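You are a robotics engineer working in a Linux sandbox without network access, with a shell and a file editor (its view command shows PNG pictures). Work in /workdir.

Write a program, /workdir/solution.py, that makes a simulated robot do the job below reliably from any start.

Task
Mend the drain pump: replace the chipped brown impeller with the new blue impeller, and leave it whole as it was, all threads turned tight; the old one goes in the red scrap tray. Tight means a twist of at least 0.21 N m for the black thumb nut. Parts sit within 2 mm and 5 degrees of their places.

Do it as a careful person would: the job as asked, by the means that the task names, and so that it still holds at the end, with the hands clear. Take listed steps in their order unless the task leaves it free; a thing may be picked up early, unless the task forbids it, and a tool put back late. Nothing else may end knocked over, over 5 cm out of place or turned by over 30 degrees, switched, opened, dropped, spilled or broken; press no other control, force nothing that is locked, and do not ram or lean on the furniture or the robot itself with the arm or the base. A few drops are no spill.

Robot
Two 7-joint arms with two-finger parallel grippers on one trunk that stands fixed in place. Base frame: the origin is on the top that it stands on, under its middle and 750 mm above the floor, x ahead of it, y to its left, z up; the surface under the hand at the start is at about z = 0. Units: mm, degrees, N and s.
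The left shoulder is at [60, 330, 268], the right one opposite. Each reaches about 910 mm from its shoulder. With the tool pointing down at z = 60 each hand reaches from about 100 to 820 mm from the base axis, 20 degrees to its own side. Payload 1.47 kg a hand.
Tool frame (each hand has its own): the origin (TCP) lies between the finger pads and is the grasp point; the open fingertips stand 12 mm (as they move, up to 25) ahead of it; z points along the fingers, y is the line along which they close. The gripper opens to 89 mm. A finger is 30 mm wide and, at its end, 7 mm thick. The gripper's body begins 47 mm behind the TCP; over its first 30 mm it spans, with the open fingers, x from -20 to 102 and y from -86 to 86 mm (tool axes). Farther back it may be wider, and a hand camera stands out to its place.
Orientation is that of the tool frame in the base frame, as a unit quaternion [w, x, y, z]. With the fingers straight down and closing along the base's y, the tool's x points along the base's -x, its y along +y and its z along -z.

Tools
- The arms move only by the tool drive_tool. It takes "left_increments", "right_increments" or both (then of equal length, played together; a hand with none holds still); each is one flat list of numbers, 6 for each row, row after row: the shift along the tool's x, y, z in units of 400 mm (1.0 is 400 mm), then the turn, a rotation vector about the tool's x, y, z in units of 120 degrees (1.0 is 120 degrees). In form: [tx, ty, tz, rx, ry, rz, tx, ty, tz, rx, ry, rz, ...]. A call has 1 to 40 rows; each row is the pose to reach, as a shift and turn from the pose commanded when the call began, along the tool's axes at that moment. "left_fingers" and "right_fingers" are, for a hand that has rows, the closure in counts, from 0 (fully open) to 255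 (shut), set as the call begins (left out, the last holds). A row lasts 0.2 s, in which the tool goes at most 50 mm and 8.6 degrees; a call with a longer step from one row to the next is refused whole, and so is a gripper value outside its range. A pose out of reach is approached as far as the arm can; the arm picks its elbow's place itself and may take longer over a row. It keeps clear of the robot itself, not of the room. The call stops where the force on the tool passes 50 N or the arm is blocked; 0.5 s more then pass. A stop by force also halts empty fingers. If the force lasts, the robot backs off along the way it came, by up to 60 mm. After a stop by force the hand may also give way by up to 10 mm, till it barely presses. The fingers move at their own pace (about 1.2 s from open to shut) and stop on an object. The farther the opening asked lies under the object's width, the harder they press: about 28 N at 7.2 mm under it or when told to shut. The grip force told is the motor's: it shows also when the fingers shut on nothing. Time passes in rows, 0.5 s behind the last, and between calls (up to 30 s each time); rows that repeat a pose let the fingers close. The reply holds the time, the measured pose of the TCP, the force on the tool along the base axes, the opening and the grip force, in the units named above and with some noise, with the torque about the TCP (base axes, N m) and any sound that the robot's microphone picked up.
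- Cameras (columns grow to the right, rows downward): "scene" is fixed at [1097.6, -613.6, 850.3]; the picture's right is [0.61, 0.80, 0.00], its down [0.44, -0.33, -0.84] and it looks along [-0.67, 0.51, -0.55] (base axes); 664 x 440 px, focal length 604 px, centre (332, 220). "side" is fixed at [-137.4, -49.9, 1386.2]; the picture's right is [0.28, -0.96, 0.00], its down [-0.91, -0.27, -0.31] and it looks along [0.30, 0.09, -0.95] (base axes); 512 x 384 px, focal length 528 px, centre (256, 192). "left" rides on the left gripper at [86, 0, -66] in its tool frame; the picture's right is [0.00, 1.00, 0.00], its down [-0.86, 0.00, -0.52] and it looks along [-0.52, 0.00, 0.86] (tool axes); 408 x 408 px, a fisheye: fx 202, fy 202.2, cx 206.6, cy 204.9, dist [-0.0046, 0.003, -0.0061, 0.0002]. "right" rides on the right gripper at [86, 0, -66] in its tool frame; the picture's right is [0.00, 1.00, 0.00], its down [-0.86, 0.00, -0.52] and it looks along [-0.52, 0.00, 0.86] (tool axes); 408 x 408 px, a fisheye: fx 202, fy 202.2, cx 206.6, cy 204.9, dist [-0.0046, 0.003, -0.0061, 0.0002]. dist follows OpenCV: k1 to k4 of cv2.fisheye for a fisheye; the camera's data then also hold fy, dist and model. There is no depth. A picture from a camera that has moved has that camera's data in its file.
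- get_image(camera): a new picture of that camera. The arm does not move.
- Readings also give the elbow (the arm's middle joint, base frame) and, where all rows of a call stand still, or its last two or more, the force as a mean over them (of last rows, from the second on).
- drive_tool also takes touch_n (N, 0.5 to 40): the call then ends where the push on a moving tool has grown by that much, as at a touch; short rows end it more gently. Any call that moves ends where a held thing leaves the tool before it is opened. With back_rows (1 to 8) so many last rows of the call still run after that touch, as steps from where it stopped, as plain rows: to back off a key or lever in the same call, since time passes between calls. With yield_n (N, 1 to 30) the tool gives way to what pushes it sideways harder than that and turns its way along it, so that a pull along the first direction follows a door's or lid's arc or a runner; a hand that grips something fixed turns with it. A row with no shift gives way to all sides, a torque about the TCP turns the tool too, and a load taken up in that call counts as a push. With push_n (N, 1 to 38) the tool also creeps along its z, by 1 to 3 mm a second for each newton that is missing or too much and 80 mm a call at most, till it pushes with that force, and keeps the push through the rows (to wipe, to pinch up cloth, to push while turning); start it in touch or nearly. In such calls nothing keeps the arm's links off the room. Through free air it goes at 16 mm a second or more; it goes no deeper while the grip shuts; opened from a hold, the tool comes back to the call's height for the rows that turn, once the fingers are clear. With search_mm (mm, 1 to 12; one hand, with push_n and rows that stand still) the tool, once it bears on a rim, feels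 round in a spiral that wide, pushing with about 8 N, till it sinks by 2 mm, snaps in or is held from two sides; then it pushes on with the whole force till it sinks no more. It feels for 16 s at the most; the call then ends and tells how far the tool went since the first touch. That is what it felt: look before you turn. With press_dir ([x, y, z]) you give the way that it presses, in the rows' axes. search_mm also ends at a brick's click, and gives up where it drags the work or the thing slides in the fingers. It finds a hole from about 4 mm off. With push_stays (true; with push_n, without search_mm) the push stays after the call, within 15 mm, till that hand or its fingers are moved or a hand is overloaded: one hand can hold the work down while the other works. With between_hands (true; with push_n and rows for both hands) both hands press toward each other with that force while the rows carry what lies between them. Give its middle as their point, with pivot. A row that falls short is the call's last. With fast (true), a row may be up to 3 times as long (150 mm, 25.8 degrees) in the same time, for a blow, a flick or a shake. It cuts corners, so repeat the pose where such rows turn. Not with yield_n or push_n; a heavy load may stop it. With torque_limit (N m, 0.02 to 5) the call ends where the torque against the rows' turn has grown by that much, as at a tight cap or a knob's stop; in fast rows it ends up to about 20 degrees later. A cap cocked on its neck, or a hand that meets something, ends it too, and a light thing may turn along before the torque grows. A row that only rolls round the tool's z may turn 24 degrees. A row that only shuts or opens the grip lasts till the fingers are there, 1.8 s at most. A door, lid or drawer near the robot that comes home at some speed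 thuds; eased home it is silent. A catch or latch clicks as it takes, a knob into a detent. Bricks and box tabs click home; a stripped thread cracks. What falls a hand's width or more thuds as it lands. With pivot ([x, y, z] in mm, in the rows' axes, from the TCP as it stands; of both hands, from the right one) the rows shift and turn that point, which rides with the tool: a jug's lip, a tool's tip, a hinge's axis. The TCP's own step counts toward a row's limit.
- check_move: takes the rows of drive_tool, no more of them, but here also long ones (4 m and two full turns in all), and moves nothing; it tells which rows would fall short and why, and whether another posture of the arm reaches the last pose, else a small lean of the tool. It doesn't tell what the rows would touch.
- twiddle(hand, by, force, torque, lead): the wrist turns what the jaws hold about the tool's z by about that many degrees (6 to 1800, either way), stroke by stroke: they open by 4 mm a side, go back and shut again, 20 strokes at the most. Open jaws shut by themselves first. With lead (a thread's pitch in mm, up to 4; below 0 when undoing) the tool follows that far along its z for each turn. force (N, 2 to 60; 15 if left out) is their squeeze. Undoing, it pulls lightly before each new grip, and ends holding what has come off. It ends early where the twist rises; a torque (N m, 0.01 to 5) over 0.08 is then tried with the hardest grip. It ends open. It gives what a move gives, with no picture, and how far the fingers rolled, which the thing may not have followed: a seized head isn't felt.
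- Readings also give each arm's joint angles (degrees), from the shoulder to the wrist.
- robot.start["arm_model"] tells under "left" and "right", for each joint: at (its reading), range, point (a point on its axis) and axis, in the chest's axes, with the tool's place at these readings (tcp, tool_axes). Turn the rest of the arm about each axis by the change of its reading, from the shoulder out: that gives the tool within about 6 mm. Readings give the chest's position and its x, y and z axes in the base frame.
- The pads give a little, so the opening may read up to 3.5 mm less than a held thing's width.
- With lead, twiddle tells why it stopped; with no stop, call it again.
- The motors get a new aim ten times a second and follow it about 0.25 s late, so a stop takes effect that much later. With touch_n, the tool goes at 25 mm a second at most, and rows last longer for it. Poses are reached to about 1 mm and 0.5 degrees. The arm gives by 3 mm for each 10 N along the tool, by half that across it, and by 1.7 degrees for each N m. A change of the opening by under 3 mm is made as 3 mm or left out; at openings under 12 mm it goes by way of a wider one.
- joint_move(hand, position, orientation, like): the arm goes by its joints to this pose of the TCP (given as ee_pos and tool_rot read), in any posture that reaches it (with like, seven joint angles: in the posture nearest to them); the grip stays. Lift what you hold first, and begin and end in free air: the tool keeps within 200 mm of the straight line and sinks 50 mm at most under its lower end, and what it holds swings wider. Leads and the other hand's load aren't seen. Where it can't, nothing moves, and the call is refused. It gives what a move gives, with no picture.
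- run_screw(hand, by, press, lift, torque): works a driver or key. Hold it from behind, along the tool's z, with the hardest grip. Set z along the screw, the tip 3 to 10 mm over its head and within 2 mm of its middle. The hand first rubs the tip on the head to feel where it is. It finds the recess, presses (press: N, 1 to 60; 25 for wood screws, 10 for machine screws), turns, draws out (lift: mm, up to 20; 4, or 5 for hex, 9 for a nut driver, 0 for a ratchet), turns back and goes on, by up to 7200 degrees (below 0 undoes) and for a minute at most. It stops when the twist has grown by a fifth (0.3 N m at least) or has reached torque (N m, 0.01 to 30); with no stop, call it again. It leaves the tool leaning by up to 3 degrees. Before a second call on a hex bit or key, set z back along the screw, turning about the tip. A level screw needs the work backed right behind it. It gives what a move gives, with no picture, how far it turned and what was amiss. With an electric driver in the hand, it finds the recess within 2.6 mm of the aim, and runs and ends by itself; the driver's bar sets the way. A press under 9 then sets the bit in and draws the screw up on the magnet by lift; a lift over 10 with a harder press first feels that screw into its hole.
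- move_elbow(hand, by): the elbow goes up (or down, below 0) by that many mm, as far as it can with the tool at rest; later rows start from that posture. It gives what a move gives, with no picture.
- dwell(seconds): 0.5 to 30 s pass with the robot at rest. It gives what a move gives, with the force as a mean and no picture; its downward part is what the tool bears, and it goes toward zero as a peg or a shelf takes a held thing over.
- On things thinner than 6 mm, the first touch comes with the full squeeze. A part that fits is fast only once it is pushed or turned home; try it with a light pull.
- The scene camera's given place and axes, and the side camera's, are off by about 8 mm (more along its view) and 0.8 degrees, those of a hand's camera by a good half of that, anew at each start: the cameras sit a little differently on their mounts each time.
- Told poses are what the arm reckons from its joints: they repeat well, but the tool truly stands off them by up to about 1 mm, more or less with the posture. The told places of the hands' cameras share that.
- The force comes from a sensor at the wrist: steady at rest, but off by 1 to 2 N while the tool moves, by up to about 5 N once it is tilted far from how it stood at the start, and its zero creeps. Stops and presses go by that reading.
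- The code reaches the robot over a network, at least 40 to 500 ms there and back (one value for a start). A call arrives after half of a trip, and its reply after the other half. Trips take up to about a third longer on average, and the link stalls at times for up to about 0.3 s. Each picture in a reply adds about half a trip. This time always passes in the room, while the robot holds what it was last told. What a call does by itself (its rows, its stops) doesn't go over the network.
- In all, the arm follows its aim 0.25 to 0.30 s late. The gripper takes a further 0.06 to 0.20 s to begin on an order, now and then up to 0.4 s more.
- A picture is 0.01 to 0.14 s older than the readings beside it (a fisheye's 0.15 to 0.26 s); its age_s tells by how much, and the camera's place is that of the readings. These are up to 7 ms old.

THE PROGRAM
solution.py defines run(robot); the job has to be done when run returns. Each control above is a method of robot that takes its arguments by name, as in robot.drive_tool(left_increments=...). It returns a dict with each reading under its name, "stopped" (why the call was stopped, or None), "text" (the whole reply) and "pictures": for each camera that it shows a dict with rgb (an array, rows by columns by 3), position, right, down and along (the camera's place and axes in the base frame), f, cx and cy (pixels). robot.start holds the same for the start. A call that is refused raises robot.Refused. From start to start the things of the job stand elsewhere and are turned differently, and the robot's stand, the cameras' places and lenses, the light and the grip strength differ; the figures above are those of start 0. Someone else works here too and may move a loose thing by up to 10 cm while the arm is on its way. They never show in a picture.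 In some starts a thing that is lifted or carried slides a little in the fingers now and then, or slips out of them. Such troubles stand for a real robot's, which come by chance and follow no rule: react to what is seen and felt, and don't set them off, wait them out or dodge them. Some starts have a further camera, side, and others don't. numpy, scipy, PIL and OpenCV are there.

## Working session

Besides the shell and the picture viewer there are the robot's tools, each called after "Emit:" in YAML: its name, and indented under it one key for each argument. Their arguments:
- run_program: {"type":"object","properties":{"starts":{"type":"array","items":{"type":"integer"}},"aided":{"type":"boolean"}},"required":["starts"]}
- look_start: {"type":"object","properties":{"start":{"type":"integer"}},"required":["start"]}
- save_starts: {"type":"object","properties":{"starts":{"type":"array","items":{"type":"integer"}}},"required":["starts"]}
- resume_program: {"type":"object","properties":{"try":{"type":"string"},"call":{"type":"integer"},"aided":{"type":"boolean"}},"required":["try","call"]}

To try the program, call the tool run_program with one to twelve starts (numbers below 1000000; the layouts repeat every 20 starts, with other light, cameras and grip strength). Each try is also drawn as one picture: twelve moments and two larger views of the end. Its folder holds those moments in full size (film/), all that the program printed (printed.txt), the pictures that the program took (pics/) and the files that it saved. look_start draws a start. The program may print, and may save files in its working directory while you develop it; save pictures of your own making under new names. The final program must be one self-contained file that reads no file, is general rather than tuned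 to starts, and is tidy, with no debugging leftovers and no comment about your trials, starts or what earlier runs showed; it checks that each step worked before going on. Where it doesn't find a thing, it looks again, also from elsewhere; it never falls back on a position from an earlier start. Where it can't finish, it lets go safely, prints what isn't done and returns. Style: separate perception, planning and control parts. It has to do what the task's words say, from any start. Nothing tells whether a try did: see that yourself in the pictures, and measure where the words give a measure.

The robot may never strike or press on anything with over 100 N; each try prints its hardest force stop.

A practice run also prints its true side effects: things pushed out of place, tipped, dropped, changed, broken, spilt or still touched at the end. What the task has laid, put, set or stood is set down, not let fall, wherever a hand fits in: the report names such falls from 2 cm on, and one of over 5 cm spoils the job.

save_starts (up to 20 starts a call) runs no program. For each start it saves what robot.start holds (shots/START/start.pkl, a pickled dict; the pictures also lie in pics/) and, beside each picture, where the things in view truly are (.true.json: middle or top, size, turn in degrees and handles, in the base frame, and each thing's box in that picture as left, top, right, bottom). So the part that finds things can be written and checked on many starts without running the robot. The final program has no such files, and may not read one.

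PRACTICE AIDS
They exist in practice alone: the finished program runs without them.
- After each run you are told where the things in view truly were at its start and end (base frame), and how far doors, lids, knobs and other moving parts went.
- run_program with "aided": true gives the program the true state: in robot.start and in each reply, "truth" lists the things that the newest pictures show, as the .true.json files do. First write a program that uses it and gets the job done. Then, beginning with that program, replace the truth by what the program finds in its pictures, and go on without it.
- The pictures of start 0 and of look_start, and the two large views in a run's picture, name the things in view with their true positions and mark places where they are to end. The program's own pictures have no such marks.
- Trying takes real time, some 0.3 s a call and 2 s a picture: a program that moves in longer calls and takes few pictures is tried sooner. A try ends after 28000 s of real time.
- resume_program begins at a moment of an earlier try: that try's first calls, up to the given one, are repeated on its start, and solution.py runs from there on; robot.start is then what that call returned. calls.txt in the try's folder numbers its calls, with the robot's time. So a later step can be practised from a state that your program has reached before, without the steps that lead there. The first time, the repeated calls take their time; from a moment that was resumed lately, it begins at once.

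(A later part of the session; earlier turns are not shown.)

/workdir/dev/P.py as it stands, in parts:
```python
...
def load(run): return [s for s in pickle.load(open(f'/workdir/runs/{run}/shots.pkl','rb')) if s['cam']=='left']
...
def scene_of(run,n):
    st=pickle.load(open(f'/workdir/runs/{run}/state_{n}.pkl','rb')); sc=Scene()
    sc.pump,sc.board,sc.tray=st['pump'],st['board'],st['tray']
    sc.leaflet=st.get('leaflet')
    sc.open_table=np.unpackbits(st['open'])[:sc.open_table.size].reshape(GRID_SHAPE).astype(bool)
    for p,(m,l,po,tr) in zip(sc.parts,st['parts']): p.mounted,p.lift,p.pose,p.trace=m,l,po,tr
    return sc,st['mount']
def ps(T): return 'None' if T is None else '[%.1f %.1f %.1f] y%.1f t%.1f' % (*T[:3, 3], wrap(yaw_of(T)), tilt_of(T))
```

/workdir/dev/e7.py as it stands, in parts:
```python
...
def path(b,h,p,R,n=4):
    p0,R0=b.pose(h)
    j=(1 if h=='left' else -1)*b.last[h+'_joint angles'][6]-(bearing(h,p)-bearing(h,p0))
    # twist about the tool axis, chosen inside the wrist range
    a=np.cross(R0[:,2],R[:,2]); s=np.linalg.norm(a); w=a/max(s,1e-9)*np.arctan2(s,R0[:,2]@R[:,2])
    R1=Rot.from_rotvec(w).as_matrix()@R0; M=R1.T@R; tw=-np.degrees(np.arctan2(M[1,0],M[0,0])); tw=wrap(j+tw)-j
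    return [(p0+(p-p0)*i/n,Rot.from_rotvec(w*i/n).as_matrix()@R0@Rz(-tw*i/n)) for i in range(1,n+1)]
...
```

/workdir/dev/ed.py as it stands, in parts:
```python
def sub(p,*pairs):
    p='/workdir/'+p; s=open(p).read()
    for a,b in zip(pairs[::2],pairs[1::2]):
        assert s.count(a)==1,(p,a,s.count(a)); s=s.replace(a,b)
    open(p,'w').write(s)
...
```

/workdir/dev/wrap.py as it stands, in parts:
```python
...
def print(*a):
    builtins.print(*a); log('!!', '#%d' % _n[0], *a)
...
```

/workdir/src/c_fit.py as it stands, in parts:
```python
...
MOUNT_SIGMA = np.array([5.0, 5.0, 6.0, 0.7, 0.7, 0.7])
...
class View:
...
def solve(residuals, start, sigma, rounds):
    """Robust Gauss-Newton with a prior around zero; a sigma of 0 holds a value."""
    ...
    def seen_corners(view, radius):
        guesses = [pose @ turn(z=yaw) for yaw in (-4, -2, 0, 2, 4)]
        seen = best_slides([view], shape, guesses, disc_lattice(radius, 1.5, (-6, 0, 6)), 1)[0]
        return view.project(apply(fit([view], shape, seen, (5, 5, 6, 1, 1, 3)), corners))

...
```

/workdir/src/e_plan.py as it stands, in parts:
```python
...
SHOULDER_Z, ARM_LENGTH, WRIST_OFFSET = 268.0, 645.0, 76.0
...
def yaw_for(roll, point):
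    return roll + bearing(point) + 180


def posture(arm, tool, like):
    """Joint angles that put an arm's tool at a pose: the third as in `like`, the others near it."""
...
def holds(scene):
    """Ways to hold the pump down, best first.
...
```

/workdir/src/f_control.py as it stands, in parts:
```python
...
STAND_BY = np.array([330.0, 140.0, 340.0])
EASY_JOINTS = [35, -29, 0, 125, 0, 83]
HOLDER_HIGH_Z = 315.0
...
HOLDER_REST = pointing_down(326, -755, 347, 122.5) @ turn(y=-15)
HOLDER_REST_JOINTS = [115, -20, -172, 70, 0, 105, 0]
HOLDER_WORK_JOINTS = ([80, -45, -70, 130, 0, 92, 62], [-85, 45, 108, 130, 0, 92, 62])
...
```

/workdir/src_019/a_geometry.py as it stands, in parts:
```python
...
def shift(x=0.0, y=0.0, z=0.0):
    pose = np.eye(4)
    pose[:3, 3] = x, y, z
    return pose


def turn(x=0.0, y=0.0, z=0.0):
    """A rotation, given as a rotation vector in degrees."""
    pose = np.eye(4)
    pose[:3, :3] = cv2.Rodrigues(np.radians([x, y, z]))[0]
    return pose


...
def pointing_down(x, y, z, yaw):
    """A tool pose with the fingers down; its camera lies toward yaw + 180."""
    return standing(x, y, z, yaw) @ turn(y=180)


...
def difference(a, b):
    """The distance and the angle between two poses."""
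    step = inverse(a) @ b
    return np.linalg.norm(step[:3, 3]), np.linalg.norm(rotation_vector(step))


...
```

```bash
cd /workdir; cat src/a_geometry.py src/b_models.py; cat dev/P.py; cat dev/t25.py
```

```text
"""Mend the drain pump: exchange its impeller and close it up again.

The left hand does the work and its camera does the seeing; the right hand holds
the pump down while the old impeller is pulled. Units: mm, degrees, N, s. Poses
are 4 x 4 matrices in the base frame unless their name says otherwise.
"""
import copy
from dataclasses import dataclass, replace
from functools import cache, cached_property
from itertools import chain, islice, product

import cv2
import numpy as np
from scipy import ndimage
from scipy.spatial.transform import Rotation

# =============================================================================
# Geometry
# =============================================================================

X, Y, Z = np.eye(3)


def shift(x=0.0, y=0.0, z=0.0):
    pose = np.eye(4)
    pose[:3, 3] = x, y, z
    return pose


def turn(x=0.0, y=0.0, z=0.0):
    """A rotation, given as a rotation vector in degrees."""
    pose = np.eye(4)
    pose[:3, :3] = cv2.Rodrigues(np.radians([x, y, z]))[0]
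    return pose


def standing(x, y, z, yaw=0.0):
    return shift(x, y, z) @ turn(z=yaw)


def pointing_down(x, y, z, yaw):
    """A tool pose with the fingers down; its camera lies toward yaw + 180."""
    return standing(x, y, z, yaw) @ turn(y=180)


def inverse(pose):
    result = np.eye(4)
    result[:3, :3] = pose[:3, :3].T
    result[:3, 3] = -pose[:3, :3].T @ pose[:3, 3]
    return result


def apply(pose, points):
    return np.asarray(points, float) @ pose[:3, :3].T + pose[:3, 3]


def rotation_vector(pose):
    return Rotation.from_matrix(pose[:3, :3]).as_rotvec(degrees=True)


def unit(vectors):
    return vectors / np.maximum(np.linalg.norm(vectors, axis=-1, keepdims=True), 1e-9)


def wrap(angle, period=360.0):
    return (angle + period / 2) % period - period / 2


def azimuth(vector):
    return np.degrees(np.arctan2(vector[1], vector[0]))


def yaw_of(pose):
    """Heading of an upright part, or of a tool that points down."""
    return azimuth(pose[:3, 1]) - 90


def tilt_of(pose):
    """How far a pose's z axis leans from straight up."""
    return np.degrees(np.arccos(np.clip(pose[2, 2], -1, 1)))


def apart(a, b):
    """Horizontal distance between two poses."""
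    return np.linalg.norm(a[:2, 3] - b[:2, 3])


def difference(a, b):
    """The distance and the angle between two poses."""
    step = inverse(a) @ b
    return np.linalg.norm(step[:3, 3]), np.linalg.norm(rotation_vector(step))


def span(low, high, step):
    """Evenly spread values from low to high, at most a step apart."""
    return np.linspace(low, high, int(np.ceil((high - low) / step - 1e-6)) + 1)


def lattice(xs, ys, zs):
    return np.stack(np.meshgrid(xs, ys, zs, indexing="ij"), axis=-1).reshape(-1, 3).astype(float)


def disc_lattice(radius, step, zs=(0,)):
    points = lattice(span(-radius, radius, step), span(-radius, radius, step), zs)
    return points[np.hypot(points[:, 0], points[:, 1]) <= radius + step / 2]


# =============================================================================
# Perception: models of the things
# =============================================================================

EDGE_SPACING = 2.0


def _line(start, end, face, other_face, spacing):
    """Edge samples, as rows of: point, tangent and the normals of the two faces."""
    length = np.linalg.norm(end - start)
    count = max(2, int(length / spacing))
    edges = np.empty((count, 4, 3))
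    edges[:, 0] = start + (np.arange(count)[:, None] + 0.5) / count * (end - start)
    edges[:, 1:] = (end - start) / length, face, other_face
    return edges


def _circle(radius, z, face, side, spacing):
    count = max(14, int(2 * np.pi * radius / spacing))
    angle = np.arange(count) * 2 * np.pi / count
    radial = np.c_[np.cos(angle), np.sin(angle), np.zeros(count)]
    edges = np.empty((count, 4, 3))
    edges[:, 0] = radius * radial + z * Z
    edges[:, 1] = np.cross(Z, radial)
    edges[:, 2] = face
    edges[:, 3] = radial if side else face
    return edges


def _slab(origin, rays, low, high):
    """Where rays enter and leave the space between two parallel planes."""
    rays = np.where(np.abs(rays) < 1e-9, 1e-9, rays)
    a, b = (low - origin) / rays, (high - origin) / rays
    return np.minimum(a, b), np.maximum(a, b)


class Box:
    def __init__(self, xs, ys, zs, edges=True, spacing=EDGE_SPACING):
        self.bounds = np.sort(np.array([xs, ys, zs], float), axis=1)
        lines = [np.empty((0, 4, 3))]
        for along in range(3 if edges else 0):
            u, v = (along + 1) % 3, (along + 2) % 3
            for i in (0, 1):
                for j in (0, 1):
                    ends = np.empty((2, 3))
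                    ends[:, along] = self.bounds[along]
                    ends[:, u], ends[:, v] = self.bounds[u, i], self.bounds[v, j]
                    lines.append(_line(*ends, np.eye(3)[u] * (2 * i - 1),
                                       np.eye(3)[v] * (2 * j - 1), spacing))
        self.fixed_edges = np.concatenate(lines)

    def edges(self, eye):
        return self.fixed_edges

    def crossing(self, origin, rays):
        near, far = _slab(origin, rays, self.bounds[:, 0], self.bounds[:, 1])
        return near.max(axis=1), far.min(axis=1)

    def skin(self, step):
        points = lattice(*[span(*ends, step) for ends in self.bounds])
        return points[np.isclose(points[..., None], self.bounds).any(axis=(1, 2))]


class Cylinder:
    """A cylinder along z; hole is the radius of a bore that shows in its ends.

    Bevelled rims get short normals, so that they show only as part of the outline.
    """

    def __init__(self, radius, zs, hole=0.0, edges=True, bevelled=False, spacing=EDGE_SPACING):
        self.radius, self.zs, self.spacing, self.has_edges = radius, zs, spacing, edges
        rims = [np.empty((0, 4, 3))]
        for z, face in zip(zs, (-Z, Z)):
            if edges:
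                rims.append(_circle(radius, z, face, True, spacing))
                rims[-1][:, 2:] *= 0.1 if bevelled else 1
            if hole:
                rims.append(_circle(hole, z, face, False, spacing))
        self.fixed_edges = np.concatenate(rims)

    def edges(self, eye):
        distance = np.hypot(eye[0], eye[1])
        lines = [self.fixed_edges]
        if self.has_edges and distance > 1.5 * self.radius:
            for sign in (-1, 1):
                angle = np.arctan2(eye[1], eye[0]) + sign * np.arccos(self.radius / distance)
                rim = self.radius * np.array([np.cos(angle), np.sin(angle), 0])
                facing = unit(eye - rim)
                lines.append(_line(rim + self.zs[0] * Z, rim + self.zs[1] * Z,
                                   facing, -facing, 1.5 * self.spacing))
        return np.concatenate(lines)

    def crossing(self, origin, rays):
        near, far = _slab(origin[2], rays[:, 2], *self.zs)
        a = np.maximum((rays[:, :2] ** 2).sum(axis=1), 1e-12)
        b = rays[:, :2] @ origin[:2]
        disc = b * b - a * (origin[:2] @ origin[:2] - self.radius ** 2)
        root = np.sqrt(np.maximum(disc, 0))
        return (np.where(disc > 0, np.maximum(near, (-b - root) / a), np.inf),
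                np.minimum(far, (-b + root) / a))

    def skin(self, step):
        rings = [(self.radius, z) for z in span(*self.zs, step)]
        rings += [(radius, z) for radius in span(0, self.radius, step)[:-1] for z in self.zs]
        return np.concatenate([_circle(radius, z, Z, False, step)[:, 0] for radius, z in rings])


class Mark:
    """Lines drawn on a flat face: they show, but hide nothing."""

    def __init__(self, edges):
        self.fixed_edges = edges

    @classmethod
    def circle(cls, radius, z, face=Z, spacing=EDGE_SPACING):
        return cls(_circle(radius, z, face, False, spacing))

    @classmethod
    def square(cls, half, z, face):
        corners = [np.array([half * i, half * j, z])
                   for i, j in ((1, 1), (-1, 1), (-1, -1), (1, -1))]
        return cls(np.concatenate([_line(corners[i - 1], corners[i], face, face, 1.2)
                                   for i in range(4)]))

    def edges(self, eye):
        return self.fixed_edges

    def crossing(self, origin, rays):
        return np.full(len(rays), np.inf), np.zeros(len(rays))

    def skin(self, step):
        return np.empty((0, 3))


class Shape:
    """A set of solids, each with its pose in the shape's frame."""

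    def __init__(self, *solids):
        self.solids = [s if isinstance(s, tuple) else (s, np.eye(4)) for s in solids]

    def plus(self, other, pose):
        return Shape(*self.solids, *[(solid, pose @ at) for solid, at in other.solids])

    @cache
    def skin(self, step=2.5):
        """Points all over the solids' faces."""
        return np.concatenate([apply(at, solid.skin(step)) for solid, at in self.solids])

    def hides(self, eye, points, slack=0.8):
        """Which points lie behind a solid, or inside one, as seen from the eye."""
        distance = np.linalg.norm(points - eye, axis=1)
        rays = (points - eye) / distance[:, None]
        hidden = np.zeros(len(points), bool)
        for solid, at in self.solids:
            near, far = solid.crossing(apply(inverse(at), eye), rays @ at[:3, :3])
            hidden |= (near < distance - slack) & (far > near + 0.3) & (far > 0)
        return hidden

    def visible_edges(self, eye):
        """Points and tangents of the edges that show clearly from the eye."""
        parts = []
        for solid, at in self.solids:
            edges = solid.edges(apply(inverse(at), eye)) @ at[:3, :3].T
            edges[:, 0] += at[:3, 3]
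            parts.append(edges)
        edges = np.concatenate(parts)
        facing = np.einsum("nij,nj->ni", edges[:, 2:], unit(eye - edges[:, 0]))
        outline = (facing.max(axis=1) > 0) & (facing.min(axis=1) <= 0)
        crease = facing.min(axis=1) > 0.3
        edges = edges[outline | crease]
        edges = edges[~self.hides(eye, edges[:, 0])]
        return edges[:, 0], edges[:, 1]


DECK_Z, SHAFT_Z, SLEEVE_Z, STUD_Z = 72.0, 88.0, 106.0, 118.0
STUD_XS = (52.0, -58.0)
PLATE_Z, BOARD_Z, TRAY_FLOOR_Z = 8.0, 8.0, 4.0
IMPELLER_HEIGHT = 19.0

PUMP = Shape(
    Box((-84.7, 84.7), (-59.7, 59.7), (0, PLATE_Z), spacing=5),
    Box((-38, 38), (-27, 58), (14, 46), edges=False),
    Box((-39, 39), (19, 55), (10, 53), edges=False),
    Box((-69.5, -30), (-11.75, 11.75), (66, 71.9), spacing=3),
    Box((30, 63.6), (-11.75, 11.75), (66, 71.9), spacing=3),
    Cylinder(36.7, (66, DECK_Z)),
    Mark.circle(28.5, DECK_Z + 0.4),
    Mark.circle(31.8, DECK_Z + 0.4),
    Box((-3.2, 3.2), (-3.2, 3.2), (DECK_Z, SHAFT_Z), edges=False),
    *[(Cylinder(2.5, (DECK_Z, STUD_Z)), shift(x)) for x in STUD_XS])

COVER = Shape(
    Cylinder(35.8, (0, 5)),
    Cylinder(31, (5, 23)),
    Cylinder(28, (23, 25.9), edges=False),
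    Mark.circle(28, 26),
    Cylinder(13.6, (26, 52.3), hole=10.75),
    (Cylinder(9.9, (28, 56.7)), shift(z=13.5) @ turn(x=90)),
    Box((-58, 52), (-3, 3), (0, 24), edges=False),
    *[(Cylinder(8.9, (0, 34.1), hole=2.85), shift(x)) for x in STUD_XS])

NUT = Shape(
    Cylinder(7, (0, 7), hole=3, spacing=1.2),
    Cylinder(13.8, (7, 16), bevelled=True, spacing=1.2),
    Mark.circle(13, 6.2, -Z, 1.2),
    Mark.circle(13, 17, Z, 1.2),
    Mark.circle(3, 17, Z, 1.2))

IMPELLER = Shape(
    Cylinder(22.9, (0, 3), spacing=1.5),
    Cylinder(9.3, (3, 19), spacing=1.5),
    Mark.square(4, 19, Z),
    Mark.square(4, 0, -Z),
    *[(Box((9, 22.6), (-1.5, 1.5), (3, 19)), turn(z=yaw)) for yaw in (0, 90, 180, 270)])

TRAY = Shape(*[Box(xs, ys, (0, 30), spacing=5) for xs, ys in (
    ((-65, 65), (52, 55)), ((-65, 65), (-55, -52)),
    ((62, 65), (-55, 55)), ((-65, -62), (-55, 55)))])

BOARD = Shape(Box((-85, 85), (-95, 95), (0, BOARD_Z), spacing=5))

LEAFLET_LEAN = shift(z=5) @ turn(y=-60.5)
LEAFLET = Shape((Box((0, 297), (-210, 210), (-1, 0), spacing=8), LEAFLET_LEAN))
ROUND_LEAFLET = Shape((Box((-5, 305), (-222, 222), (0, 5), edges=False), LEAFLET_LEAN),
                      Box((146, 200), (-222, 222), (268, 270), edges=False))


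def fingertip_reach(opening):
    """How far the fingertips stand ahead of the TCP."""
    return np.sqrt(55 ** 2 - (opening / 2 - 8.9) ** 2) - 30


@cache
def fingers_shape(opening):
    """The fingers and their links in the tool frame, a little oversize."""
    tip, pad = fingertip_reach(opening), opening / 2
    return Shape(*[Box(xs, side * np.array(ys), zs, edges=False) for side in (-1, 1)
                   for xs, ys, zs in (((-16, 16), (pad - 1.2, pad + 9), (tip - 60, tip + 1.5)),
                                      ((-17, 17), (pad, pad + 17), (tip - 60, tip - 14)),
                                      ((-22, 22), (pad, pad + 50), (tip - 80, tip - 33)))])


@cache
def hand_skin(opening):
    """Points all over a hand and its wrist, in the tool frame."""
    tip, pad = fingertip_reach(opening), opening / 2
    fingers = Shape(*[Box(xs, side * np.array(ys), zs, edges=False) for side in (-1, 1)
                      for xs, ys, zs in (((-15, 15), (pad, pad + 7), (tip - 16, tip)),
                                         ((-16, 16), (pad, pad + 15), (tip - 36, tip - 16)),
                                         ((-20, 20), (pad, pad + 25), (tip - 48, tip - 36)),
                                         ((-20, 20), (pad, pad + 41), (-47, tip - 48)))])
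    body = Shape(Box((-23, 107), (-45, 45), (-110, -47), edges=False),
                 Box((-20, 20), (-86, 86), (-77, -47), edges=False))
    return np.concatenate([fingers.skin(6), body.skin(9), Cylinder(60, (-350, -77)).skin(13)])


@dataclass(frozen=True, eq=False)
class Kind:
    """What a loose part looks like, how it is taken and how it goes on the pump."""

    name: str
    shape: Shape
    colour: str
    bulk: float        # radius of the patch of colour that it shows
    middle: float      # height of its bulk over its underside
    period: float      # turn about its axis after which it looks the same; 0 if round
    grip_z: float      # height on its axis at which the jaws take it
    grip_depth: float  # how far that point lies ahead of the TCP
    grip_step: float   # turn about its axis from one way to take it to the next
    width: float       # the opening that holds it
    peg_z: float       # height of the tips of the pegs that it goes on
    push: float        # the force with which it is put on them
    on_z: float        # its underside sinks below this height under that force
    seated: float      # how high over its seat it may seem to stand when it is home
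    knobs: tuple       # frames and widths of the round features that can be pinched across


THUMB_NUT = Kind(
    "thumb nut", NUT, "black", bulk=13, middle=11, period=0,
    grip_z=12, grip_depth=16, grip_step=15, width=27, peg_z=STUD_Z, push=6, on_z=114.5,
    seated=2.5, knobs=((shift(z=12), 27.6), (shift(z=9), 27.6)))
PUMP_COVER = Kind(
    "cover", COVER, "grey", bulk=32, middle=18, period=360,
    grip_z=44, grip_depth=18, grip_step=15, width=28.8, peg_z=STUD_Z, push=8, on_z=76,
    seated=1.5,
    knobs=((shift(z=44), 27.2), (shift(z=2.5), 71.6), (shift(z=14), 62),
           (shift(0, -48, 13.5) @ turn(x=90), 19.8), *((shift(x, 0, 17), 17.8) for x in STUD_XS)))
NEW_IMPELLER = Kind(
    "blue impeller", IMPELLER, "blue", bulk=21, middle=8, period=90,
    grip_z=11, grip_depth=16, grip_step=90, width=45.6, peg_z=SHAFT_Z, push=16, on_z=84.5,
    seated=1.3, knobs=((shift(z=2), 45.8), (shift(z=10), 45.4)))
OLD_IMPELLER = replace(NEW_IMPELLER, name="brown impeller", colour="brown")

import sys,glob,pickle,os,time,json
exec(compile(''.join(open(f).read() for f in sorted(glob.glob('/workdir/src/[a-h]_*.py'))),'src','exec'))
from mont import mont
np.set_printoptions(precision=2,suppress=True,linewidth=200)
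def load(run): return [s for s in pickle.load(open(f'/workdir/runs/{run}/shots.pkl','rb')) if s['cam']=='left']
def toolpose(r,h='left'):
    T=shift(*r[h+'_ee_pos']); T[:3,:3]=Rotation.from_quat(np.roll(r[h+'_tool_rot'],-1)).as_matrix(); return T
def mkview(s,mount):
    v=View(s['pic'],toolpose(s['read']),s['read']['left_opening'],mount); v.rgb=np.ascontiguousarray(s['pic']['rgb']); return v
def th(s,name): return [t for t in (s['truth'] or []) if name in t['name'] and 'centre' in t]
def overlay(view,shape,pose,k=4,half=None,col=(0,255,0)):
    im=cv2.resize(view.rgb,None,fx=k,fy=k,interpolation=cv2.INTER_CUBIC)
    _,px,n=view.model_edges(shape,pose)
    for p in px: cv2.circle(im,tuple(np.rint((p+0.5)*k-0.5).astype(int).tolist()),1,col,-1)
    if half:
        c=((px.min(0)+px.max(0))/2) if len(px) else np.array([204,204]); c=np.clip(c,half,408-half).astype(int)
        im=im[(c[1]-half)*k:(c[1]+half)*k,(c[0]-half)*k:(c[0]+half)*k]
    return im
def whole(nuts=(0,1)):
    s=PUMP.plus(COVER,shift(z=DECK_Z))
    for i in nuts: s=s.plus(NUT,shift(STUD_XS[i],0,SLEEVE_Z))
    return s
MOUNTS={'0':[-0.9,-2.77,-3.61,-0.07,0.35,0.39],'4':[4.83,2.66,3.73,0.02,0.27,0.06],'8':[1.27,3.08,3.24,0.34,-0.12,-0.12],'14':[-0.13,0.33,-3.45,-0.2,0.1,-0.22],'22':[2.74,4.39,-5.11,0.05,0.07,0.06],'25':[-0.6,6.61,3.82,-0.41,0.29,0.16]}
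def starttruth(k):
    T={}
    for f in glob.glob(f'/workdir/shots/{k}/pics/*.true.json'):
        d=json.load(open(f)); d=d if isinstance(d,list) else d.get('things',d)
        for t in d: T.setdefault(t['name'],t)
    return T
def scene_of(run,n):
    st=pickle.load(open(f'/workdir/runs/{run}/state_{n}.pkl','rb')); sc=Scene()
    sc.pump,sc.board,sc.tray=st['pump'],st['board'],st['tray']
    sc.leaflet=st.get('leaflet')
    sc.open_table=np.unpackbits(st['open'])[:sc.open_table.size].reshape(GRID_SHAPE).astype(bool)
    for p,(m,l,po,tr) in zip(sc.parts,st['parts']): p.mounted,p.lift,p.pose,p.trace=m,l,po,tr
    return sc,st['mount']
def ps(T): return 'None' if T is None else '[%.1f %.1f %.1f] y%.1f t%.1f' % (*T[:3, 3], wrap(yaw_of(T)), tilt_of(T))
from P import *
from multiprocessing import Pool
def one(run):
    S=load(run); ns=sorted(int(f.split('_')[-1][:-4]) for f in glob.glob(f'/workdir/runs/{run}/state_*.pkl'))
    sc,mount=scene_of(run,ns[3])
    vs=[mkview(S[i],mount.copy()) for i in range(6)]
    sc.leaflet=find_leaflet(vs); sc.note_open_table(vs)
    out=run
    cal=calibration_poses(sc,hand_skin(89))
    for part in (*sc.nuts,sc.cover):
        gs=grips_on_pump(sc,part,usual_grips(part.kind))
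        part.mounted=False
        t0=time.process_time()
        pl=list(islice(parking_places(sc,part.kind,gs[0],part.kind.width),12))
        if not pl:
            out+='\n   %s NO PLACES'%part.kind.name; continue
        part.pose=pl[0]@gs[0]
        gt=grips_on_table(sc,part)
        vp=viewpoints(sc,part,sc.middle_of(part),57+part.kind.bulk,hand_skin(44))
        out+=' | %s n%d %s r%d g%d %.1fs'%(part.kind.name[:5],len(pl),part.pose[:3,3].round(0).astype(int),reach_of(part.pose[:3,3]),len(gt),time.process_time()-t0)
    out+=' | blue %d holds %d tray %d'%(len(grips_on_table(sc,sc.new)),len(holds(sc)),len(tray_places(sc,OLD_IMPELLER,grip_of(OLD_IMPELLER,0),45)))
    h=sc.heights(); g=sc.ground(GRID).reshape(GRID_SHAPE)
    im=np.full((*GRID_SHAPE,3),255,np.uint8); im[g>0]=(230,200,150); t=h>g+1; im[t]=(np.clip(160-h[t]/2,0,255))[:,None]
    for p in sc.parts:
        if p.pose is not None: im[cells(apply(p.pose,p.kind.shape.skin()))]=(0,0,255) if p is sc.new else (255,0,0)
    im[(np.abs(reach_of(GRID)-EASY_REACH)<2).reshape(GRID_SHAPE)]=(0,0,255)
    im=np.ascontiguousarray(im[50:240,90:360][::-1,::-1]); cv2.putText(im,run,(4,14),0,0.45,(255,0,0),1)
    return out,im
if __name__=='__main__':
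    runs=[os.path.basename(d) for d in sorted(glob.glob('/workdir/runs/01[78]_*'))]
    runs=list({int(r.split('start')[1])%20:r for r in runs}.values())
    with Pool(2) as P: R=P.map(one,runs)
    print('\n'.join(r[0] for r in R)); mont([r[1] for r in R],5,'/workdir/v/m.png')
```

```bash
cd /workdir; cat src/c_fit.py | sed -n 150,280p; ls shots | head -50; ls runs | tail -30
```

```text
    @cached_property
    def edge_maps(self):
        """Edge strength for each of 8 directions, spread by a pixel or two."""
        dx, dy = (cv2.Sobel(self.smooth, cv2.CV_32F, *order, scale=1 / 8)
                  for order in ((1, 0), (0, 1)))
        total = (dx ** 2 + dy ** 2).sum(axis=2) + 1e-6
        maps = []
        for angle in np.arange(8, dtype=np.float32) * np.pi / 8:
            energy = ((dx * np.cos(angle) + dy * np.sin(angle)) ** 2).sum(axis=2)
            strength = energy / (energy + (3 * EDGE_CONTRAST) ** 2) * (energy / total) ** 3
            maps.append(cv2.GaussianBlur(cv2.dilate(strength, np.ones((2, 2))), (0, 0), 1.0))
        return np.stack(maps)


def slide(views, shape, pose, offsets):
    """Try a shape at each of many small offsets (base axes): best score and pose."""
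    scores, count = np.zeros(len(offsets)), 10
    for view in views:
        points, pixels, normals = view.model_edges(shape, pose)
        keep = slice(None, None, max(1, len(points) // 150))
        placed, pixels, normals = apply(pose, points[keep]), pixels[keep], normals[keep]
        flow = np.stack([view.project(placed + axis) - pixels for axis in (X, Y, Z)])
        moved = pixels + np.tensordot(offsets, flow, axes=1)
        moved = np.clip(np.rint(moved), 0, view.edge_maps.shape[1] - 1).astype(int)
        direction = np.rint(np.arctan2(normals[:, 1], normals[:, 0]) * 8 / np.pi).astype(int) % 8
        scores += view.edge_maps[direction, moved[..., 1], moved[..., 0]].sum(axis=1)
        count += len(pixels)
    return scores.max() / count, shift(*offsets[scores.argmax()]) @ pose


def best_slides(views, shape, poses, offsets, count):
    tried = sorted((slide(views, shape, pose, offsets) for pose in poses), key=lambda t: -t[0])
    return [pose for _, pose in tried[:count]]


def nudged(pose, change):
    """A pose shifted and turned about its own origin, along the base axes."""
    result = turn(*change[3:6]) @ pose
    result[:3, 3] = pose[:3, 3] + change[:3]
    return result


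def solve(residuals, start, sigma, rounds):
    """Robust Gauss-Newton with a prior around zero; a sigma of 0 holds a value."""
    value, free = start.copy(), np.flatnonzero(sigma)
    for _ in range(rounds):
        errors, weights, scale = residuals(value)
        jacobian = np.stack([(residuals(value + step)[0] - errors) / 0.02
                             for step in 0.02 * np.eye(len(value))[free]], axis=1)
        weights = weights / (1 + (errors / scale) ** 2) ** 2
        normal = jacobian.T @ (jacobian * weights[:, None]) + np.diag(sigma[free] ** -2.0)
        slope = jacobian.T @ (weights * errors) + value[free] / sigma[free] ** 2
        value[free] -= np.linalg.solve(normal, slope)
    return value


def fit(views, shape, pose, sigma, reaches=(4, 3, 2, 2), with_mount=False):
    """Refine a pose on the edges in the views, and if asked the camera's mount too.

    sigma tells how far each of x, y, z and the turns about them may be off.
    """
    mount = views[0].mount
    value = np.r_[np.zeros(6), mount]
    sigma = np.r_[sigma, MOUNT_SIGMA * with_mount]
    for reach in reaches:
        matches, clarities = [], []
        for view in views:
            points, pixels, normals = view.model_edges(shape, nudged(pose, value))
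            if len(points):
                offset, clarity = view.nearest_edges(pixels, normals, reach)
                matches.append((view, points, pixels + offset[:, None] * normals, normals))
                clarities.append(clarity)
        if not matches:
            break

        def residuals(trial):
            placed = nudged(pose, trial)
            errors = [((view.project(apply(placed, points), trial[6:]) - found) * normals).sum(1)
                      for view, points, found, normals in matches]
            return np.concatenate(errors), np.concatenate(clarities), 0.6 * reach

        value = solve(residuals, value, sigma, rounds=2)
        mount[:] = value[6:]
    return nudged(pose, value)


def agreement(views, shape, pose):
    """The share of a shape's visible edges that the pictures bear out."""
    support, count = 0.0, 10.0
    for view in views:
        points, pixels, normals = view.model_edges(shape, pose)
        if len(points):
            offset, clarity = view.nearest_edges(pixels, normals, 2.5)
            support += (clarity * np.exp(-(offset / 1.2) ** 2)).sum()
            count += len(points)
    return support / count


def edge_count(views, shape, pose):
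    return sum(len(view.model_edges(shape, pose)[0]) for view in views)


def colour_share(views, kind, pose):
    """The share of a part's outline that is filled with its colour."""
    points = apply(pose, kind.shape.skin(6))
    points += 0.15 * (apply(pose, kind.middle * Z) - points)
    values = np.concatenate([view.sample(view.mask(kind.colour), points) for view in views])
    return np.nansum(values) / (np.isfinite(values).sum() + 5)


def calibrate(views, shape, pose):
    """Find the camera's mount from several views of one standing thing; gives its pose."""
    corners, mount = lattice((-60, 60), (-40, 40), (0, 120)), views[0].mount

    def seen_corners(view, radius):
        guesses = [pose @ turn(z=yaw) for yaw in (-4, -2, 0, 2, 4)]
        seen = best_slides([view], shape, guesses, disc_lattice(radius, 1.5, (-6, 0, 6)), 1)[0]
        return view.project(apply(fit([view], shape, seen, (5, 5, 6, 1, 1, 3)), corners))

    def residuals(trial):
        placed = apply(nudged(pose, trial), corners)
        errors = np.ravel([view.project(placed, trial[6:]) for view in views]) - np.ravel(pixels)
        return errors, np.ones(len(errors)), 20

    for radius in (18, 18, 9):
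        pixels = [seen_corners(view, radius) for view in views]
        value = solve(residuals, np.r_[np.zeros(6), mount], np.r_[20, 20, 0, 0, 0, 10, MOUNT_SIGMA], 3)
        pose, mount[:] = nudged(pose, value), value[6:]
    return fit(views, shape, pose, (5, 5, 0, 0, 0, 3), (3, 3, 2, 2, 2), True)


0
1
10
11
12
13
14
15
16
17
18
19
2
3
4
5
6
7
8
9
017_start24
017_start3
017_start34
017_start37
017_start8
017_start9
018_start3
018_start41
018_start42
018_start44
018_start45
018_start46
018_start47
018_start50
018_start51
018_start52
018_start54
018_start57
019_start41
019_start52
019_start60
019_start66
019_start67
019_start68
019_start69
019_start73
019_start75
019_start76
019_start78
019_start79
```

```bash
cd /workdir/dev; cat > edit21.py <<'E'
from ed import *
sub('src/c_fit.py','''    for radius in (18, 18, 9):
        pixels = [seen_corners(view, radius) for view in views]
        value = solve(residuals, np.r_[np.zeros(6), mount], np.r_[20, 20, 0, 0, 0, 10, MOUNT_SIGMA], 3)
''','''    sigma = np.r_[20, 20, 0, 0, 0, 10, MOUNT_SIGMA]
    for radius in (18, 18, 9):
        pixels = [seen_corners(view, radius) for view in views]
        value = solve(residuals, np.r_[np.zeros(6), mount], sigma, rounds=3)
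''')
E
python3 edit21.py
cat > t30.py <<'E'
from P import *
st=pickle.load(open('/workdir/shots/0/start.pkl','rb')); AM=st['arm_model']
def fk(arm,angles):
    home = shift(*arm["tcp"]); home[:3, :3] = np.transpose(arm["tool_axes"])
    pose = shift(z=SHOULDER_Z)
    for point, axis, angle in zip(np.array(arm["point"]), arm["axis"], np.array(angles) - arm["at"]):
        pose = pose @ shift(*point) @ turn(*angle * np.array(axis)) @ shift(*-point)
    return pose @ home
print(AM['left']['range'],AM['right']['range'])
def t(side,tool,like,tag):
    t0=time.process_time(); j=posture(AM[side],tool,like); print(tag,j.round(0),np.round(difference(fk(AM[side],j),tool),1),'%.2fs'%(time.process_time()-t0))
for z in (96,200,340):
    for roll in (-140,0,140):
        t('left',pointing_down(330,140,z,yaw_for(roll,STAND_BY)),[*EASY_JOINTS,float(roll)],'sb z%d r%d'%(z,roll))
t('right',HOLDER_REST,HOLDER_REST_JOINTS,'rest')
runs=[os.path.basename(d) for d in sorted(glob.glob('/workdir/runs/01[789]_*'))]
runs={int(r.split('start')[1])%20:r for r in runs if len(glob.glob(f'/workdir/runs/{r}/state_*.pkl'))>6}
for k in sorted(runs):
    run=runs[k]; ns=sorted(int(f.split('_')[-1][:-4]) for f in glob.glob(f'/workdir/runs/{run}/state_*.pkl'))
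    sc,m=scene_of(run,ns[6])
    for i,(tool,g) in enumerate(holds(sc)[:3:2]):
        high=shift(z=HOLDER_HIGH_Z-tool[2,3])@tool
        for like in HOLDER_WORK_JOINTS[:1+(k%5==3)]:
            t('right',high,like,'L%d %s h%d'%(k,ps(sc.pump),i))
E
python3 t30.py
```

```text
[[-175.0, 175.0], [-116.0, 118.0], [-175.0, 175.0], [-3.0, 181.0], [-175.0, 175.0], [-95.0, 178.0], [-175.0, 175.0]] [[-175.0, 175.0], [-116.0, 118.0], [-175.0, 175.0], [-3.0, 181.0], [-175.0, 175.0], [-95.0, 178.0], [-175.0, 175.0]]
sb z96 r-140 [  35.  -14.    0.  156.   -0.   38. -140.] [0. 0.] 0.03s
sb z96 r0 [ 35. -14.   0. 156.  -0.  38.  -0.] [0. 0.] 0.03s
sb z96 r140 [ 35. -14.   0. 156.  -0.  38. 140.] [0. 0.] 0.03s
sb z200 r-140 [  35.  -26.    0.  146.   -0.   59. -140.] [0. 0.] 0.03s
sb z200 r0 [ 35. -26.   0. 146.  -0.  59.  -0.] [0. 0.] 0.03s
sb z200 r140 [ 35. -26.   0. 146.  -0.  59. 140.] [0. 0.] 0.03s
sb z340 r-140 [  35.  -29.    0.  126.   -0.   83. -140.] [0. 0.] 0.03s
sb z340 r0 [ 35. -29.   0. 126.  -0.  83.  -0.] [0. 0.] 0.03s
sb z340 r140 [ 35. -29.   0. 126.  -0.  83. 140.] [0. 0.] 0.03s
rest [ 116.  -20. -172.   70.   -2.  105.    1.] [0. 0.] 0.03s
L0 [259.6 -135.8 0.0] y-93.6 t0.0 h0 [ 86. 118. -70. 181. 175. -95. 175.] [300.4 123.6] 0.07s
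L0 [259.6 -135.8 0.0] y-93.6 t0.0 h1 [ 175.  -61.  -70.  181.  175.  178. -175.] [136.6 128.5] 0.06s
L1 [217.5 -200.6 0.0] y-34.8 t0.0 h0 [-175. -116.  -70.  181. -175.  -36. -175.] [434.3 152. ] 0.07s
L1 [217.5 -200.6 0.0] y-34.8 t0.0 h1 [ -40.  118.  -70.  156.  175.  -95. -128.] [234.8 175.8] 0.06s
L2 [288.2 -138.0 0.0] y-45.1 t0.0 h0 [ 129. -116.  -70.  123.  -69.   91.  153.] [208.4  31.9] 0.07s
L2 [288.2 -138.0 0.0] y-45.1 t0.0 h1 [ 175. -116.  -70.  181. -175.  -95.  175.] [368.8 150.5] 0.07s
L3 [328.3 -229.4 0.0] y-144.2 t0.0 h0 [ 69.  20. -70.  95.  26. 123.  10.] [0. 0.] 0.06s
L3 [328.3 -229.4 0.0] y-144.2 t0.0 h0 [-110.  -21.  108.   95.   27.  124.    9.] [0. 0.] 0.06s
L3 [328.3 -229.4 0.0] y-144.2 t0.0 h1 [ 175.  118.  -70.  181.  175.  -95. -175.] [343.3 150.4] 0.06s
L3 [328.3 -229.4 0.0] y-144.2 t0.0 h1 [-175. -116.  108.   -3.  175.  178.  175.] [237.7 120.9] 0.03s
L4 [224.2 -263.2 0.0] y-97.7 t0.0 h0 [ 175. -116.  -70.   -3. -175.  -95. -175.] [451.9  93.5] 0.07s
L4 [224.2 -263.2 0.0] y-97.7 t0.0 h1 [-175. -116.  -70.   -3.  175.  -95. -175.] [473.2  79.5] 0.07s
L5 [246.3 -155.4 0.0] y-25.9 t0.0 h0 [  25. -116.  -70.  181. -175.  178.  175.] [539.2 127.6] 0.07s
L5 [246.3 -155.4 0.0] y-25.9 t0.0 h1 [  -7. -116.  -70.   -3. -175.  178. -175.] [604.3 145.9] 0.07s
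L6 [222.4 -248.4 0.0] y-73.3 t0.0 h0 [ 109. -116.  -70.  119. -175.  178.  175.] [381.1 160.2] 0.07s
L6 [222.4 -248.4 0.0] y-73.3 t0.0 h1 [ -80.  -79.  -70.  181. -103.  178. -106.] [405.1  85.8] 0.07s
L7 [179.3 -166.0 0.0] y-89.0 t0.0 h0 [-175. -116.  -70.  181. -175.  178.  175.] [144.5  99.2] 0.07s
L7 [179.3 -166.0 0.0] y-89.0 t0.0 h1 [-175.  118.  -70.  181.  175.  178.  175.] [350.8  82.4] 0.06s
L8 [162.0 -150.7 0.0] y-141.4 t0.0 h0 [-112. -116.  -70.  181. -175.  178.  175.] [280.9  79.1] 0.07s
L8 [162.0 -150.7 0.0] y-141.4 t0.0 h0 [ 175.  118.  108.   -3.  175.  -95. -175.] [810.4 126.2] 0.07s
L8 [162.0 -150.7 0.0] y-141.4 t0.0 h1 [ 175. -116.  -70.  181.  175.  178.  175.] [177.4  72.3] 0.05s
L8 [162.0 -150.7 0.0] y-141.4 t0.0 h1 [-175. -116.  108.   -3. -175.  -93.  175.] [621.3 148.1] 0.03s
L9 [337.5 -180.7 0.0] y-121.0 t0.0 h0 [-175. -116.  -70.  181.  175.  178.  175.] [145.4  78.6] 0.07s
L9 [337.5 -180.7 0.0] y-121.0 t0.0 h1 [ 175. -116.  -70.   -3.  107.  -95.  175.] [490.7  79.6] 0.07s
L10 [334.9 -238.4 0.0] y-102.7 t0.0 h0 [ 77. -73. -70. 130. -20.  86.  93.] [76.7 11.3] 0.07s
L10 [334.9 -238.4 0.0] y-102.7 t0.0 h1 [175. 118. -70. 181. 175. -80.  43.] [328.6 167.1] 0.07s
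L11 [276.1 -201.9 0.0] y-109.7 t0.0 h0 [-175.  -33.  -70.  181.  175.  178. -175.] [272.5 150.2] 0.07s
L11 [276.1 -201.9 0.0] y-109.7 t0.0 h1 [-175.  118.  -70.   -3. -175.  178. -175.] [612.8 118. ] 0.07s
L12 [283.2 -192.1 0.0] y-75.4 t0.0 h0 [ 66.  -2. -70. 129.  33.  90.  37.] [132.1  14. ] 0.07s
L12 [283.2 -192.1 0.0] y-75.4 t0.0 h1 [-175.  118.  -70.   -3.  -97.  -95. -175.] [802.3 121.2] 0.07s
L13 [238.6 -147.1 0.0] y-141.5 t0.0 h0 [100. -13. -70. 112.  18. 106.  43.] [0.1 0. ] 0.07s
L13 [238.6 -147.1 0.0] y-141.5 t0.0 h0 [-77.  15. 108. 112.  17. 106.  45.] [0.1 0. ] 0.06s
L13 [238.6 -147.1 0.0] y-141.5 t0.0 h1 [ 175.  118.  -70.  181. -175.  -95. -175.] [326.1 143.6] 0.06s
L13 [238.6 -147.1 0.0] y-141.5 t0.0 h1 [ 175. -116.  108.  181.  175.  178. -175.] [405.7 178.2] 0.03s
L14 [353.9 -180.8 0.0] y-80.0 t0.0 h0 [ 77. -25. -70. 116.  14.  99.  57.] [0.1 0. ] 0.06s
L14 [353.9 -180.8 0.0] y-80.0 t0.0 h1 [ 90. -65. -70. 122. -13.  89.  96.] [30.9  2.3] 0.07s
L15 [250.2 -138.3 0.0] y-138.1 t0.0 h0 [ 95.   1. -70. 107.  24. 112.  32.] [0.1 0. ] 0.07s
L15 [250.2 -138.3 0.0] y-138.1 t0.0 h1 [ 94.  12. -70. 101.  24. 119.  17.] [0. 0.] 0.07s
L16 [216.6 -235.5 0.0] y-59.1 t0.0 h0 [ 175.   93.  -70.  181. -175.   55. -175.] [246.3 152.8] 0.07s
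L16 [216.6 -235.5 0.0] y-59.1 t0.0 h1 [  61. -116.  -70.  118.  175.  178.  175.] [540.5 115.9] 0.07s
L17 [349.0 -164.6 0.0] y-55.8 t0.0 h0 [ 74. -11. -70. 112.  23. 101.  49.] [0. 0.] 0.07s
L17 [349.0 -164.6 0.0] y-55.8 t0.0 h1 [ 81. -34. -70. 120.  12.  88.  72.] [7.2 1.3] 0.07s
L18 [316.0 -128.3 0.0] y-66.5 t0.0 h0 [ 94. -50. -70. 124.  -1.  85.  81.] [27.2  3.5] 0.07s
L18 [316.0 -128.3 0.0] y-66.5 t0.0 h0 [-96.  22. 108. 124.  23.  83.  59.] [63.5  8.4] 0.06s
L18 [316.0 -128.3 0.0] y-66.5 t0.0 h1 [ 87. -21. -70. 115.  15. 101.  53.] [0.1 0. ] 0.05s
L18 [316.0 -128.3 0.0] y-66.5 t0.0 h1 [-77.  48. 108. 115.  -2.  98.  75.] [0.1 0. ] 0.03s
L19 [267.7 -218.5 0.0] y-102.5 t0.0 h0 [ 175. -116.  -70.  165. -175.  178.  175.] [180.8 103.7] 0.07s
L19 [267.7 -218.5 0.0] y-102.5 t0.0 h1 [-175. -116.  -70.  181.  175.  -95. -175.] [257.  131.5] 0.07s
```

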